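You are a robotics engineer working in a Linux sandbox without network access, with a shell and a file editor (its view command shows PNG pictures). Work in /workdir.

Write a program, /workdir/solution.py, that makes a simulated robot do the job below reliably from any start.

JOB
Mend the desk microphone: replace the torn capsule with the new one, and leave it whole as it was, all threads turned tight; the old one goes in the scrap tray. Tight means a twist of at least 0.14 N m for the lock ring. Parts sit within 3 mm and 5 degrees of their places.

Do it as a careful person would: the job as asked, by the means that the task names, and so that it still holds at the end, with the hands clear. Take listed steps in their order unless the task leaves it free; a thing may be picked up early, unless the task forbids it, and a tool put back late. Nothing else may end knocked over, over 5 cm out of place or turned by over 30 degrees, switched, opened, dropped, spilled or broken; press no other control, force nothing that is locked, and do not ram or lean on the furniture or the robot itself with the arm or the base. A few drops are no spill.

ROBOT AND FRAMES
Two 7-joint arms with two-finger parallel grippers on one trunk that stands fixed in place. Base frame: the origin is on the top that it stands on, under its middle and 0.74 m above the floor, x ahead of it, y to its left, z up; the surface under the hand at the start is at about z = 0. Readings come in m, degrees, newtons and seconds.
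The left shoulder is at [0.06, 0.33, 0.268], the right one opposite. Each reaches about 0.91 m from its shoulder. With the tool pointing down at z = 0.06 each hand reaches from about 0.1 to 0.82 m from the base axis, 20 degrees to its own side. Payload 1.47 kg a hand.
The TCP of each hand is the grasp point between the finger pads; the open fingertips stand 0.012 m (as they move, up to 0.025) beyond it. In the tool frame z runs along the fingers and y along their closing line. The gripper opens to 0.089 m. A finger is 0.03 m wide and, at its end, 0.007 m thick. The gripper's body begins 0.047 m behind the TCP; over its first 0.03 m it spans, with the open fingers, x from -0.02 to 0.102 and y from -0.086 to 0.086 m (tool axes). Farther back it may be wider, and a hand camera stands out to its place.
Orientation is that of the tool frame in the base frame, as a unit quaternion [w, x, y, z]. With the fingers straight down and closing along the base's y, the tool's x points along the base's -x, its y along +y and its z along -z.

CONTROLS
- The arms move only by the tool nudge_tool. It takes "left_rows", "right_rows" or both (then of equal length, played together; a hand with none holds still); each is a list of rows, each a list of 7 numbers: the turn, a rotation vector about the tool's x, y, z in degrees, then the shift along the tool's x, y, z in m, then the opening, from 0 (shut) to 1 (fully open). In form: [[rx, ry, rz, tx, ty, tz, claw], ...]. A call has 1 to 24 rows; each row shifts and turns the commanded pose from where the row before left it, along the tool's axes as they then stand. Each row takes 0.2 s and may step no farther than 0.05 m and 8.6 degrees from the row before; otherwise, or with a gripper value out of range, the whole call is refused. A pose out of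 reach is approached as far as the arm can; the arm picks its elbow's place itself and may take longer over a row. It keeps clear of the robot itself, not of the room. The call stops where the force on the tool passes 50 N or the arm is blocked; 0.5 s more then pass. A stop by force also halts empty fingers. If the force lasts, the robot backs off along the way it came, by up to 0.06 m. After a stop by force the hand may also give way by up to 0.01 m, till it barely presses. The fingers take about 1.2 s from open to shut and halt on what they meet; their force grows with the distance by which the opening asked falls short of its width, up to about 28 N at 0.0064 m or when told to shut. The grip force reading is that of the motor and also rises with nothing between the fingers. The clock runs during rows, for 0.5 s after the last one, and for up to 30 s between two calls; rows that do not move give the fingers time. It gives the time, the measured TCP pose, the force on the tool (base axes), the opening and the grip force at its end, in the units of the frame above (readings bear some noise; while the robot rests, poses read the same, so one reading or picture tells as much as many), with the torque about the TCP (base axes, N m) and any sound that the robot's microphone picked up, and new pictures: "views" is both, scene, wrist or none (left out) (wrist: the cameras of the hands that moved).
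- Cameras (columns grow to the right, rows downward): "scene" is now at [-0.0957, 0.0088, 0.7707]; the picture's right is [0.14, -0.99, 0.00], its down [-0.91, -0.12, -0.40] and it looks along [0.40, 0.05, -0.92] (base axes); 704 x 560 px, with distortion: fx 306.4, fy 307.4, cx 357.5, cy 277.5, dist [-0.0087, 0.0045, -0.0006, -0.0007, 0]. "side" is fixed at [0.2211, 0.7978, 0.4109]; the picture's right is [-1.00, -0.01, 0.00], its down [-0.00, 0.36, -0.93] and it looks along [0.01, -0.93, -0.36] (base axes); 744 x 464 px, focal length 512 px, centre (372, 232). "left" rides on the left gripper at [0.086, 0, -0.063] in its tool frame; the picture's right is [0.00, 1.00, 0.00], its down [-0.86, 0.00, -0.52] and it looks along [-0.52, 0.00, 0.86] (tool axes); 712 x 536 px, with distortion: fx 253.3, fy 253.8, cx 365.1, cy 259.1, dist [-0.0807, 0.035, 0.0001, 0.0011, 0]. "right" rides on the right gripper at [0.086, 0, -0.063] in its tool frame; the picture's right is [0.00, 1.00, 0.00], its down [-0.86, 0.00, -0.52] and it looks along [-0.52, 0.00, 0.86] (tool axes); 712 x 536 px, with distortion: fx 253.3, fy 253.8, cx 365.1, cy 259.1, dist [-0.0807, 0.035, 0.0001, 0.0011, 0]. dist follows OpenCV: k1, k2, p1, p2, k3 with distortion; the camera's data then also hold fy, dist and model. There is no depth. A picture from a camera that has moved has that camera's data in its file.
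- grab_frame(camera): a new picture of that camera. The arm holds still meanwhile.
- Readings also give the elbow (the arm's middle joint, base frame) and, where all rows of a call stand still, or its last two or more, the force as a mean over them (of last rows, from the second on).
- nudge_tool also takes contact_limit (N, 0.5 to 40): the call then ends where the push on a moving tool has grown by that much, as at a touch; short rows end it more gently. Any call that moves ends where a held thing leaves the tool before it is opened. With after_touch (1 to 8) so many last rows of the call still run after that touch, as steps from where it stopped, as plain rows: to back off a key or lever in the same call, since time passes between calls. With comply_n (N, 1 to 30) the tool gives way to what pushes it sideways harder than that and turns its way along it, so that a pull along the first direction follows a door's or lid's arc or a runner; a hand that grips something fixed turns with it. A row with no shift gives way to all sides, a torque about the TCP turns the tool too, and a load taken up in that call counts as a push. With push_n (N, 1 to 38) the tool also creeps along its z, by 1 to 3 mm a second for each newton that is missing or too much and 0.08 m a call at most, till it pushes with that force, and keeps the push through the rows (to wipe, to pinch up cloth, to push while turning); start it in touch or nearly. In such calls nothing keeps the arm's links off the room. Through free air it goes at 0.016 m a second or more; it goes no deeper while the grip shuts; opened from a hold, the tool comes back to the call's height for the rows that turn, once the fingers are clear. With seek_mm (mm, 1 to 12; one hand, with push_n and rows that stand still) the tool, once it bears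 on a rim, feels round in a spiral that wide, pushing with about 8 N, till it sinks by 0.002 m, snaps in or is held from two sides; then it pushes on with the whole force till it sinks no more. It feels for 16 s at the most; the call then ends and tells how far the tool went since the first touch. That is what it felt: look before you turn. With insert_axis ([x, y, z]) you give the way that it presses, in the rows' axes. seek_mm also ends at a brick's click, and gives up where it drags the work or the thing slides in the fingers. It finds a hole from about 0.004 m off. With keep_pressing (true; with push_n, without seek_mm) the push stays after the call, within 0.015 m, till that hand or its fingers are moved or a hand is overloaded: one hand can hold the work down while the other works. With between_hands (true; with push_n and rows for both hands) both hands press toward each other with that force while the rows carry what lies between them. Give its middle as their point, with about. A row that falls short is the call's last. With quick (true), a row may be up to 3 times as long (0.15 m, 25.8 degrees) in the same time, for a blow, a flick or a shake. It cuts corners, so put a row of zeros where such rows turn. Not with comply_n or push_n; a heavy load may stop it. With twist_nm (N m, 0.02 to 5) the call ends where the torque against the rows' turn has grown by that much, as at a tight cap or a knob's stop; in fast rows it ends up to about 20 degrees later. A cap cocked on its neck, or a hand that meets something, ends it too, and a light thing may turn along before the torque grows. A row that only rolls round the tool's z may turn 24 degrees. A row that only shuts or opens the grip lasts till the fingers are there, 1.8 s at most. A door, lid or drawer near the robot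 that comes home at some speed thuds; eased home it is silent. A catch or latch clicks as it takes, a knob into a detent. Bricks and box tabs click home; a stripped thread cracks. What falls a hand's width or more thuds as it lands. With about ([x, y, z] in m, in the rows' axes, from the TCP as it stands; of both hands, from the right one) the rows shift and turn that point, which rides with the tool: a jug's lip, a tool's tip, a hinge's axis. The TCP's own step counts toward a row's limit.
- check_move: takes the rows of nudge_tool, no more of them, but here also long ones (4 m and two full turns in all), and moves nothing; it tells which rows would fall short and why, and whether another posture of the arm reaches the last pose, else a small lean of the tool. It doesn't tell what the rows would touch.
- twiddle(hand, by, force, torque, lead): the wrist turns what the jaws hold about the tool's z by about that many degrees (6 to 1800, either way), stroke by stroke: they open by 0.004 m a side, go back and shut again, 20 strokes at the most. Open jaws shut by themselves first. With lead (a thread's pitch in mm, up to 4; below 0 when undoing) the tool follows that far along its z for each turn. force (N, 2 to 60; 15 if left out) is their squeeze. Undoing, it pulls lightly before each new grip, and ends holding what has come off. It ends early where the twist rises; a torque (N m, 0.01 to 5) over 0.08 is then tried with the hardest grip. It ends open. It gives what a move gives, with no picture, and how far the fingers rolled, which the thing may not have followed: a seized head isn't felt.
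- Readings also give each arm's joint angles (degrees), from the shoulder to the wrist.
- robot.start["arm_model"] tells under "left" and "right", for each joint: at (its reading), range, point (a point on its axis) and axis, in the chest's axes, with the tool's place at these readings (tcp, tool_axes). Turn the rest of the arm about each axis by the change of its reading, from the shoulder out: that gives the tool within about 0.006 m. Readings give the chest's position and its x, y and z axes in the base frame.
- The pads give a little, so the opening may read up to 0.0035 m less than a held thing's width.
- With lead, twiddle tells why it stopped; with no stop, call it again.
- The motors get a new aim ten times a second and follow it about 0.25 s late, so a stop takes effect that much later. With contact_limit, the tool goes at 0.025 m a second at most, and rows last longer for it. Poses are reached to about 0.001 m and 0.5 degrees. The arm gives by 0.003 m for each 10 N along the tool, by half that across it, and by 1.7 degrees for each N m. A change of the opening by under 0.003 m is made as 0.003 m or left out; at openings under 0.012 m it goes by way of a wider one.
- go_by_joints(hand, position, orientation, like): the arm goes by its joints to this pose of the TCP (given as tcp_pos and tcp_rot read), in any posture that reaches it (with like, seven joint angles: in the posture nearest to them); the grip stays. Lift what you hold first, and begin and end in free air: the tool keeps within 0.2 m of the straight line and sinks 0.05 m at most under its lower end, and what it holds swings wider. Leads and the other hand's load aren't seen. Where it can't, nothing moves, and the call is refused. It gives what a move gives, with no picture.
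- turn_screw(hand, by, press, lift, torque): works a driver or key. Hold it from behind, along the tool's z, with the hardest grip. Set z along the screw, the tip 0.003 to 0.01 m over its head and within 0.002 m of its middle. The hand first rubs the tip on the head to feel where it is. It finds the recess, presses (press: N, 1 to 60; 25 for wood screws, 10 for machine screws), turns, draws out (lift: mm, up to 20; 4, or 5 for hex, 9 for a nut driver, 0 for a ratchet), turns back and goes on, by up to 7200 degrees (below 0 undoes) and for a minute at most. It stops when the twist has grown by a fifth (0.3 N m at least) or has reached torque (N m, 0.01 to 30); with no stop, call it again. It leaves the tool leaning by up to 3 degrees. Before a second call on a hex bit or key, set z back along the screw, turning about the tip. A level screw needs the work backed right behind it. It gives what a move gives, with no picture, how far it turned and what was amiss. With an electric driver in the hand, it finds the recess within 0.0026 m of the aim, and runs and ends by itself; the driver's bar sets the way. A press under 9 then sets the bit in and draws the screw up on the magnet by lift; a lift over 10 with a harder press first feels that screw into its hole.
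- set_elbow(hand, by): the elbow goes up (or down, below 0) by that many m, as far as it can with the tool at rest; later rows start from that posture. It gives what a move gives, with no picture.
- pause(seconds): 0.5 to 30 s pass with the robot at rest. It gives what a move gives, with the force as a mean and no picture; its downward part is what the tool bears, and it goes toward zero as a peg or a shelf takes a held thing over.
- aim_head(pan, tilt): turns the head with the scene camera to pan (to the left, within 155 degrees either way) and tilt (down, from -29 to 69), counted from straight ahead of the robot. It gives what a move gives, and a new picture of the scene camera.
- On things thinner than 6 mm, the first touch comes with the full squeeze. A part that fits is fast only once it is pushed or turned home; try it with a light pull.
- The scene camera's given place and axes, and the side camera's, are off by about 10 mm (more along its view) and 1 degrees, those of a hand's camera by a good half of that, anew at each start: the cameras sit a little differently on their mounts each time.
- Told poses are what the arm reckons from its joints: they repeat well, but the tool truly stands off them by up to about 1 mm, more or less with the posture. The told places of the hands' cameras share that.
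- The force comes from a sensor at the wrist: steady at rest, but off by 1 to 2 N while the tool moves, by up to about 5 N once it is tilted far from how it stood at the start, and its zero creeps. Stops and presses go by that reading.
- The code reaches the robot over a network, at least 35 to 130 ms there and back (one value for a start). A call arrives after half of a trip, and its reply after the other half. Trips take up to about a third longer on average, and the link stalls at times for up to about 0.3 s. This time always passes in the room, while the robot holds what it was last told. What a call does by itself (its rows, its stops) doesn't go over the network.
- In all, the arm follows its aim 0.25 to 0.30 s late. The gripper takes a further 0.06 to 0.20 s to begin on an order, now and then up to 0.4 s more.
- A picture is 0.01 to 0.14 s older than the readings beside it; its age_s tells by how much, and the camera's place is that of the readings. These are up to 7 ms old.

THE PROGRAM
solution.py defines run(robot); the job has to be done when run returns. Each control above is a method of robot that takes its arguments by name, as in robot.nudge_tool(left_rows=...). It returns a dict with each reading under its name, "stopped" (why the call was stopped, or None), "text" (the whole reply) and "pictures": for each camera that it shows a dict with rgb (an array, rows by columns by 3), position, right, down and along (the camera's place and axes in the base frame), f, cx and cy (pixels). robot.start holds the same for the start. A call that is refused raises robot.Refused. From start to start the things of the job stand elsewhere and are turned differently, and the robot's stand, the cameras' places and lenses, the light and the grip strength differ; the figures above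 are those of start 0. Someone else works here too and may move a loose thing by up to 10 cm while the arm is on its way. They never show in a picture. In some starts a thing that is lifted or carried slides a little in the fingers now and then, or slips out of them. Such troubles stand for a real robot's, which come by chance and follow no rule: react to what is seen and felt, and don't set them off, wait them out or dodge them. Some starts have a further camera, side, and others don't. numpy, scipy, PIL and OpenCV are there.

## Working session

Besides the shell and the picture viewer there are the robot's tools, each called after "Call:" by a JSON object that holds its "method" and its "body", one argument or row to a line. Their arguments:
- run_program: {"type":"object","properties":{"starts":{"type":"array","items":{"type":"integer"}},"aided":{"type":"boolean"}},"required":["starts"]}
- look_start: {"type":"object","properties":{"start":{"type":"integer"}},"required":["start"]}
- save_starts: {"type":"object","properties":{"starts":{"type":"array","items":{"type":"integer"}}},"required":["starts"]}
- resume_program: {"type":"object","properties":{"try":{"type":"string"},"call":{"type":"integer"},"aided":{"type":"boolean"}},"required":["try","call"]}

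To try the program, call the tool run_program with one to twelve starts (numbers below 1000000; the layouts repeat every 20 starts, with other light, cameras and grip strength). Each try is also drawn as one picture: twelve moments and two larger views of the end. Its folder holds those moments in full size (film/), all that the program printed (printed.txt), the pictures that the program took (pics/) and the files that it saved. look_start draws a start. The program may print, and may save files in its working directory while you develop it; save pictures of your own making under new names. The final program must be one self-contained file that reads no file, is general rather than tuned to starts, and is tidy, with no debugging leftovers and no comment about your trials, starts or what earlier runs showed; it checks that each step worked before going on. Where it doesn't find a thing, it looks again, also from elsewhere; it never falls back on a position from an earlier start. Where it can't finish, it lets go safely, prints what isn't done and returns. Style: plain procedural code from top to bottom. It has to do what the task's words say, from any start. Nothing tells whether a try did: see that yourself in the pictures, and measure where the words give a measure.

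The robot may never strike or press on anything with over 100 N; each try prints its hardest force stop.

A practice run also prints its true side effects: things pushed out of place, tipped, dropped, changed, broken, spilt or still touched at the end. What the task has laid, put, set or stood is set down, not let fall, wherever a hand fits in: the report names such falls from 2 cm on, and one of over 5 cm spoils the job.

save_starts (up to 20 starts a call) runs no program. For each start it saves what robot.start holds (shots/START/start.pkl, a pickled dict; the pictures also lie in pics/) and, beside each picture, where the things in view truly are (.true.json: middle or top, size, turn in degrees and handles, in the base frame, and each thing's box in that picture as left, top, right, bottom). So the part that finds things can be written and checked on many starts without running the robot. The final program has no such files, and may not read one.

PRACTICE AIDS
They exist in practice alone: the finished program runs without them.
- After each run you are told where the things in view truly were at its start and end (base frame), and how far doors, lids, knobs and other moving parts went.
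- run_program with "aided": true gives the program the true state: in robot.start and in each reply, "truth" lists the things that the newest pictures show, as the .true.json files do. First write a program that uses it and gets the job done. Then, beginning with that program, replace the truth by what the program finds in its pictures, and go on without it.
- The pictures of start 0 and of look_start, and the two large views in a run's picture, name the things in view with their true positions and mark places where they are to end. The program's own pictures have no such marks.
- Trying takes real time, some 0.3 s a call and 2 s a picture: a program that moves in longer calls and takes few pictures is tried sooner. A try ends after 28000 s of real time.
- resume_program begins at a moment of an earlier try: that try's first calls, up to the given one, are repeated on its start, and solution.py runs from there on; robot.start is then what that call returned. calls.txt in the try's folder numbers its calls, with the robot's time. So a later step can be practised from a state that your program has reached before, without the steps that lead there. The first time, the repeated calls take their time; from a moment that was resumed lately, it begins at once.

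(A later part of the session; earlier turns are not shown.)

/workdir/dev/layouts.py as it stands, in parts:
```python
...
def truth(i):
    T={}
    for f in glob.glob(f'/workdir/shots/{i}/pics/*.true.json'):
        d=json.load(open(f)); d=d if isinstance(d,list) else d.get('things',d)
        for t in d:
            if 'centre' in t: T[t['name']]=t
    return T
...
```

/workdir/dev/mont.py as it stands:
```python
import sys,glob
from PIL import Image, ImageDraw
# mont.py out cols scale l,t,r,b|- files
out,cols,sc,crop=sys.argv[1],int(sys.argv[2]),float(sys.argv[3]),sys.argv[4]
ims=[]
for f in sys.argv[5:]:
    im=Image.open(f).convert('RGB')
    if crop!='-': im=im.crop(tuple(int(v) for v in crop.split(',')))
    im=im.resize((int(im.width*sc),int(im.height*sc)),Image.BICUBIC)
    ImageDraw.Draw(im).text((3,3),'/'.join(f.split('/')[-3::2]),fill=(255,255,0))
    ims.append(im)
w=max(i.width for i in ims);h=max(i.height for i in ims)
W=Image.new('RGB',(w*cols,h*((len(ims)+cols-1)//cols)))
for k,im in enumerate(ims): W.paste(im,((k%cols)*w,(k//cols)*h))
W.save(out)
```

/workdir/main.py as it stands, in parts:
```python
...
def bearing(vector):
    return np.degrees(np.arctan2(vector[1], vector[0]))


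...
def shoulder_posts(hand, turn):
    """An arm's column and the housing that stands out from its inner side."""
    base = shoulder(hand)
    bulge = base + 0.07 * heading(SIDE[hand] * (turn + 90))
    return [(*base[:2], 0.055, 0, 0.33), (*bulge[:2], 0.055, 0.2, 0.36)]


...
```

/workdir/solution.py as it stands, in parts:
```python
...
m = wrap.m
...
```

View /workdir/my/a.png

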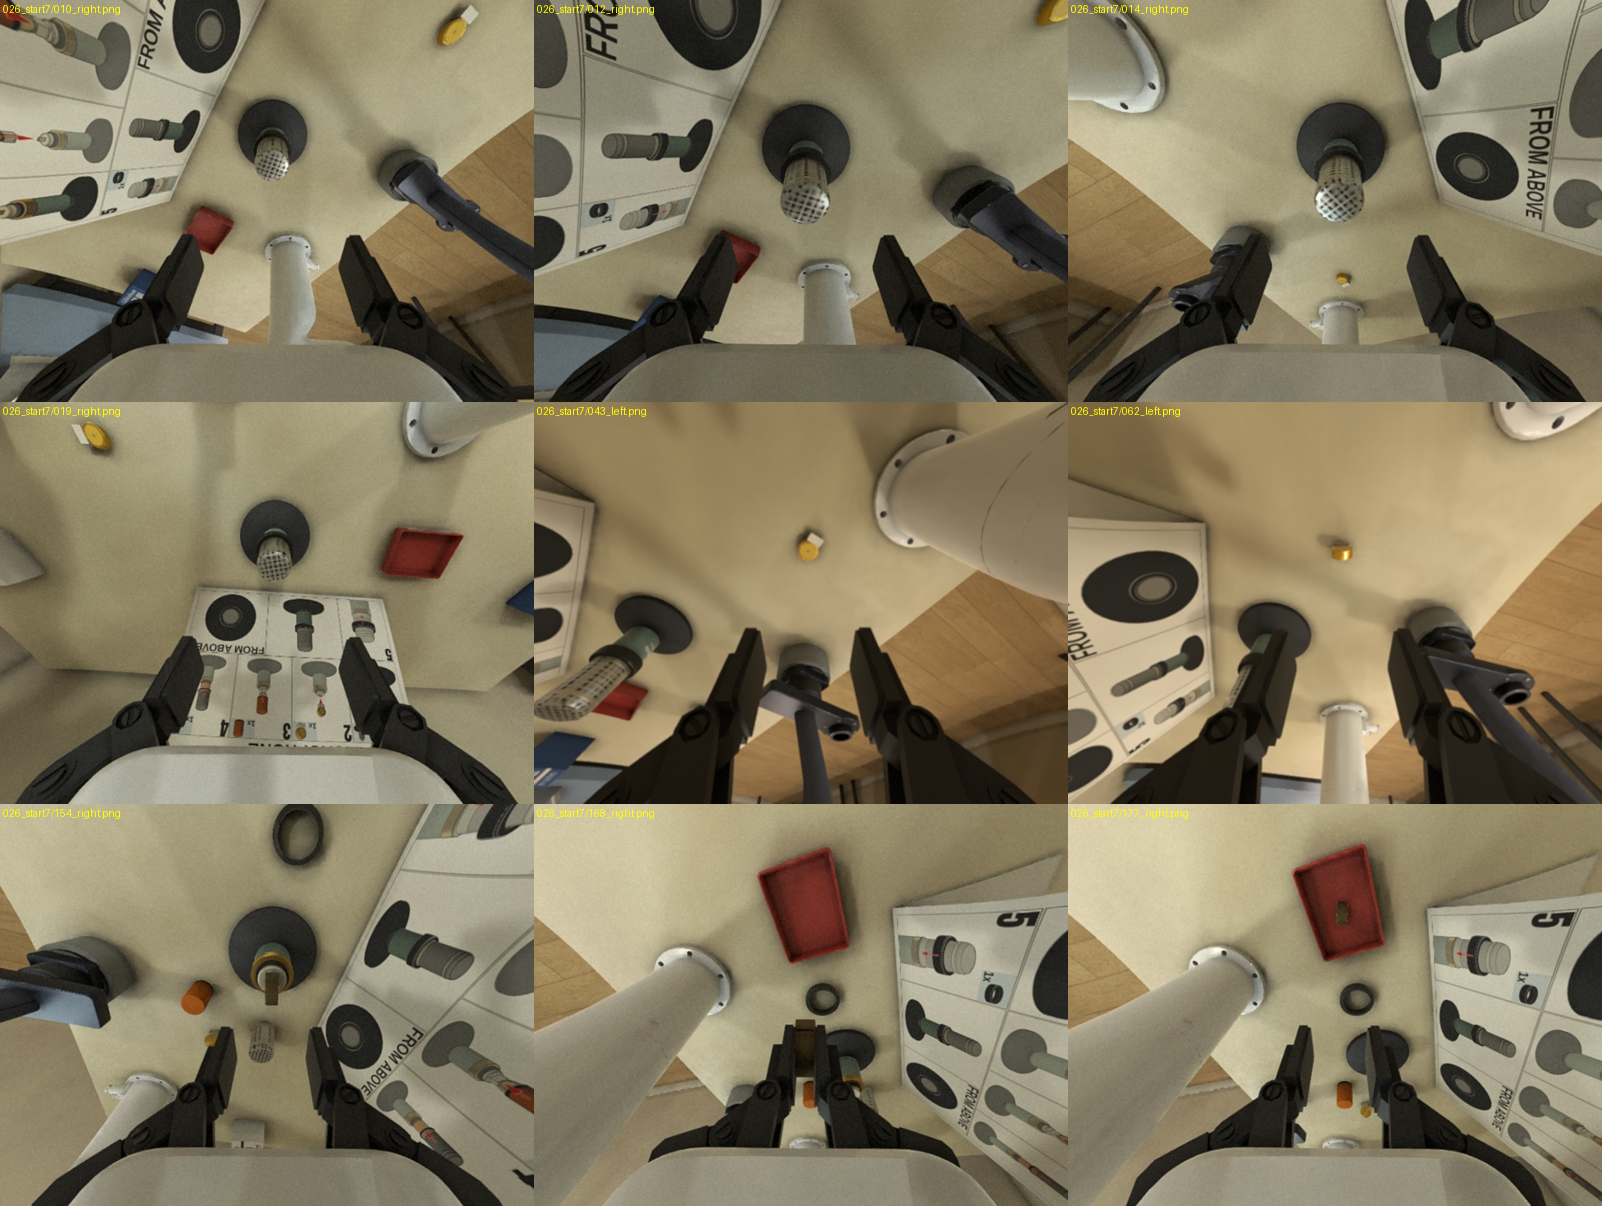

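View /workdir/my/b.png

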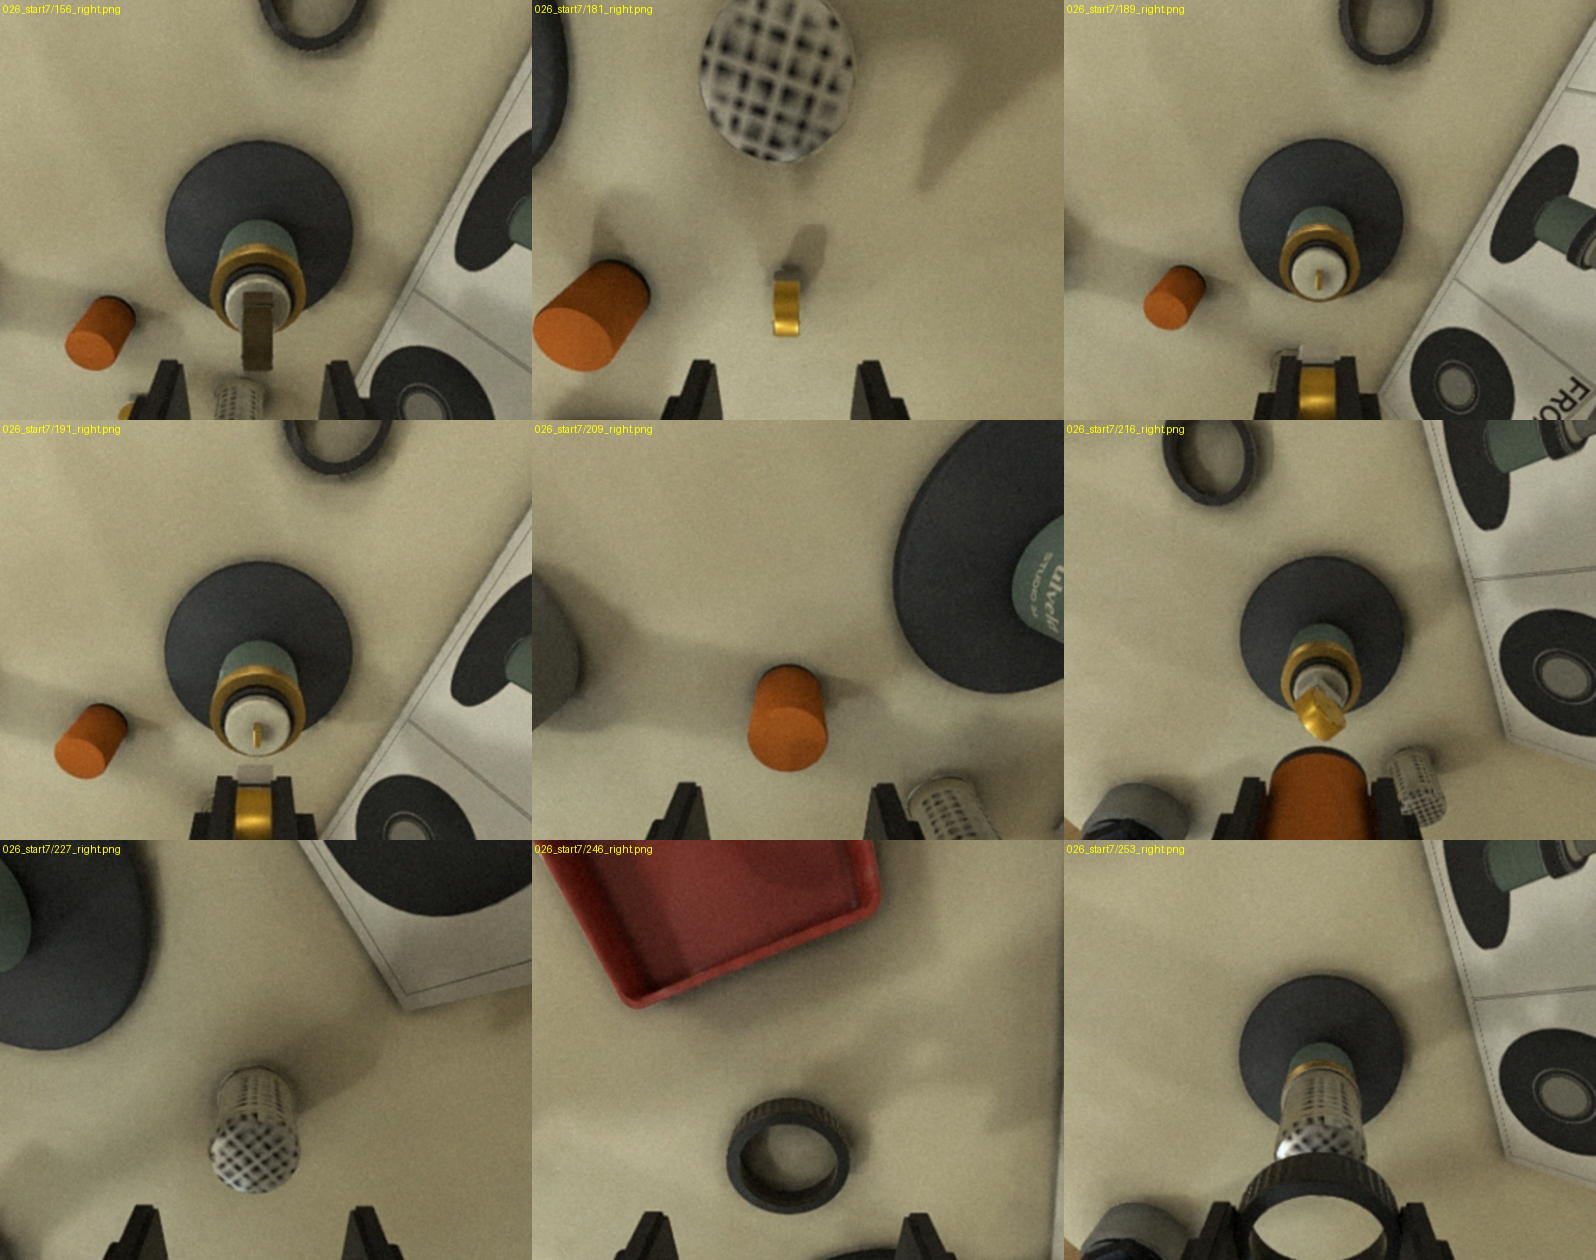

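```bash
cd /workdir && python3 - <<'E'
import re
s=open('main.py').read()
s=s.replace('''    """An arm's column and the housing that stands out from its inner side."""''','''    """An arm's column and the housing on its inner side, with the margin that the robot keeps from itself."""''')
s=s.replace("return [(*base[:2], 0.055, 0, 0.33), (*bulge[:2], 0.055, 0.2, 0.36)]","return [(*base[:2], 0.08, 0, 0.35), (*bulge[:2], 0.07, 0.19, 0.37)]")
open('main.py','w').write(s)
E
time python3 dev/mock.py $(seq 0 19) 2>&1 | cut -c1-200
```

```text
0 right The microphone is mended.
   END calls 266 clock 394.2332003026438 cpu 4
1 right The microphone is mended.
   END calls 254 clock 383.15540042204896 cpu 3
2 right The microphone is mended.
   END calls 263 clock 390.43319838747533 cpu 3
3 right The microphone is mended.
   END calls 261 clock 384.4326217208282 cpu 4
4 left The microphone is mended.
   END calls 262 clock 387.99319304239697 cpu 3
5 right Could not stand the new capsule up yet: no hand can get at the new capsule.
   Could not stand the new capsule up yet: no hand can get at the new capsule.
   Could not stand the new capsule up yet: no hand can get at the new capsule.
   Could not stand the new capsule up yet: no hand can get at the new capsule.
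   Could not stand the new capsule up yet: no hand can get at the new capsule.
   Could not stand the new capsule up yet: no hand can get at the new capsule.
   Not done: stand the new capsule up; unscrew the lock ring; take off the grille; take off the pop screen; pull off the torn capsule; put the torn capsule in the scrap tray; fit the new capsule; put 
   END calls 24 clock 25.000000000000004 cpu 0
6 right The microphone is mended.
   END calls 261 clock 384.83230737272993 cpu 3
7 right The microphone is mended.
   END calls 256 clock 384.1410880249685 cpu 3
8 right Traceback (most recent call last):
     File "/workdir/dev/wrap.py", line 99, in run
       m.run(P)
       ~~~~~^^^
     File "/workdir/main.py", line 796, in run
       choose_fitter()
       ~~~~~~~~~~~~~^^
     File "/workdir/main.py", line 539, in choose_fitter
       raise Trouble('no hand has room to work on the microphone')
   main.Trouble: no hand has room to work on the microphone
   END calls 5 clock 6.2 cpu 0
9 right The microphone is mended.
   END calls 251 clock 374.7530962268043 cpu 3
10 left The microphone is mended.
   END calls 262 clock 386.4333329644451 cpu 5
11 right The microphone is mended.
   END calls 263 clock 388.83320323922845 cpu 3
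12 right Traceback (most recent call last):
     File "/workdir/dev/wrap.py", line 99, in run
       m.run(P)
       ~~~~~^^^
     File "/workdir/main.py", line 796, in run
       choose_fitter()
       ~~~~~~~~~~~~~^^
     File "/workdir/main.py", line 539, in choose_fitter
       raise Trouble('no hand has room to work on the microphone')
   main.Trouble: no hand has room to work on the microphone
   END calls 5 clock 5.800000000000001 cpu 0
13 right The microphone is mended.
   END calls 250 clock 374.5531504919168 cpu 3
14 right The microphone is mended.
   END calls 237 clock 358.7315015900351 cpu 4
15 right Could not stand the new capsule up yet: no hand can get at the new capsule.
   Could not stand the new capsule up yet: no hand can get at the new capsule.
   Could not stand the new capsule up yet: no hand can get at the new capsule.
   Could not stand the new capsule up yet: no hand can get at the new capsule.
   Could not stand the new capsule up yet: no hand can get at the new capsule.
   Could not stand the new capsule up yet: no hand can get at the new capsule.
   Not done: stand the new capsule up; unscrew the lock ring; take off the grille; take off the pop screen; pull off the torn capsule; put the torn capsule in the scrap tray; fit the new capsule; put 
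   END calls 24 clock 25.000000000000004 cpu 0
16 left The microphone is mended.
   END calls 261 clock 385.7841125135195 cpu 4
17 right The microphone is mended.
   END calls 232 clock 350.5549261165408 cpu 3
18 right The microphone is mended.
   END calls 245 clock 365.23321470103957 cpu 3
19 right The microphone is mended.
   END calls 263 clock 388.83527339141534 cpu 3
real	0m55.511s
user	0m55.225s
sys	0m0.187s
```

```bash
cd /workdir && ls runs/026_start7/film | head -20; python3 dev/mont.py my/a.png 2 1 - runs/026_start7/film/$(ls runs/026_start7/film | sed -n 3p) runs/026_start7/film/$(ls runs/026_start7/film | sed -n 7p) shots/0/pics/*side.png shots/5/pics/*scene.png; python3 - <<'E'
import sys; sys.path.insert(0,'dev'); import layouts,numpy as np; m=layouts.m
for i in range(20):
    T=layouts.truth(i); n=T[m.NEW]; L=T[m.LEAFLET]
    b=m.bearing(np.array(n['centre'])-[.06,-.33,0])
    print(i,'new',n['centre'],'u',round(n['yaw']-90),'bearing from R',round(b),'| leaf',L['centre'],L['size'],L['yaw'], '| tray yaw',T.get(m.TRAY,{}).get('yaw'), [k for k in T if k not in (m.NEW,m.LEAFLET,m.TRAY,m.MIC,m.RING,m.GRILLE)])
E
```

```text
00_0s.png
01_22s.png
02_50s.png
03_73s.png
04_96s.png
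05_120s.png
06_154s.png
07_193s.png
08_242s.png
09_302s.png
10_374s.png
11_441s.png
0 new [0.264, -0.273, 0.007] u -101 bearing from R 16 | leaf [0.447, 0.067, 0.133] [0.42, 0.193, 0.265] -82.0 | tray yaw -90.0 []
1 new [0.179, -0.162, 0.007] u -256 bearing from R 55 | leaf [0.449, 0.048, 0.133] [0.42, 0.193, 0.265] -89.0 | tray yaw -90.0 []
2 new [0.234, -0.296, 0.007] u -47 bearing from R 11 | leaf [0.55, 0.061, 0.133] [0.42, 0.193, 0.265] -93.0 | tray yaw -90.0 []
3 new [0.195, -0.207, 0.007] u -123 bearing from R 42 | leaf [0.449, 0.037, 0.133] [0.42, 0.193, 0.265] -89.0 | tray yaw -90.0 []
4 new [0.189, 0.084, 0.007] u -133 bearing from R 73 | leaf [0.55, -0.126, 0.133] [0.42, 0.193, 0.265] -107.0 | tray yaw -90.0 []
5 new [0.166, -0.251, 0.007] u -224 bearing from R 37 | leaf [0.509, 0.105, 0.133] [0.42, 0.193, 0.265] -90.0 | tray yaw -90.0 []
6 new [0.216, -0.173, 0.007] u -246 bearing from R 45 | leaf [0.488, -0.167, 0.133] [0.42, 0.193, 0.265] -73.0 | tray yaw -90.0 []
7 new [0.134, -0.192, 0.007] u -265 bearing from R 62 | leaf [0.484, 0.141, 0.133] [0.42, 0.193, 0.265] -90.0 | tray yaw -90.0 ['silica gel box']
8 new [0.136, -0.003, 0.007] u -148 bearing from R 77 | leaf [0.471, 0.047, 0.133] [0.42, 0.193, 0.265] -99.0 | tray yaw -90.0 ['silica gel box']
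9 new [0.263, -0.236, 0.007] u 58 bearing from R 25 | leaf [0.552, -0.218, 0.133] [0.42, 0.193, 0.265] -87.0 | tray yaw -90.0 []
10 new [0.288, -0.053, 0.007] u -126 bearing from R 51 | leaf [0.46, 0.013, 0.133] [0.42, 0.193, 0.265] -81.0 | tray yaw None ['lint free wipes box']
11 new [0.162, -0.083, 0.007] u -57 bearing from R 68 | leaf [0.591, 0.048, 0.133] [0.42, 0.193, 0.265] -94.0 | tray yaw 18.0 []
12 new [0.274, 0.077, 0.007] u -206 bearing from R 62 | leaf [0.501, 0.093, 0.133] [0.42, 0.193, 0.265] -94.0 | tray yaw 67.0 ['silica gel box']
13 new [0.289, -0.315, 0.007] u -220 bearing from R 4 | leaf [0.537, -0.161, 0.133] [0.42, 0.193, 0.265] -78.0 | tray yaw -90.0 ['lint free wipes box']
14 new [0.381, -0.06, 0.007] u -89 bearing from R 40 | leaf [0.448, 0.246, 0.133] [0.42, 0.193, 0.265] -108.0 | tray yaw -90.0 ['silica gel box']
15 new [0.12, -0.21, 0.007] u -234 bearing from R 63 | leaf [0.506, 0.084, 0.133] [0.42, 0.193, 0.265] -90.0 | tray yaw -90.0 []
16 new [0.253, -0.245, 0.007] u -109 bearing from R 24 | leaf [0.469, 0.056, 0.133] [0.42, 0.193, 0.265] -83.0 | tray yaw -90.0 ['lint free wipes box']
17 new [0.17, 0.085, 0.007] u 28 bearing from R 75 | leaf [0.61, 0.028, 0.133] [0.42, 0.193, 0.265] -90.0 | tray yaw -90.0 []
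18 new [0.294, -0.155, 0.007] u -245 bearing from R 37 | leaf [0.496, 0.124, 0.133] [0.42, 0.193, 0.265] -92.0 | tray yaw -90.0 []
19 new [0.078, -0.129, 0.007] u -179 bearing from R 85 | leaf [0.553, -0.093, 0.133] [0.42, 0.193, 0.265] -93.0 | tray yaw -90.0 []
```

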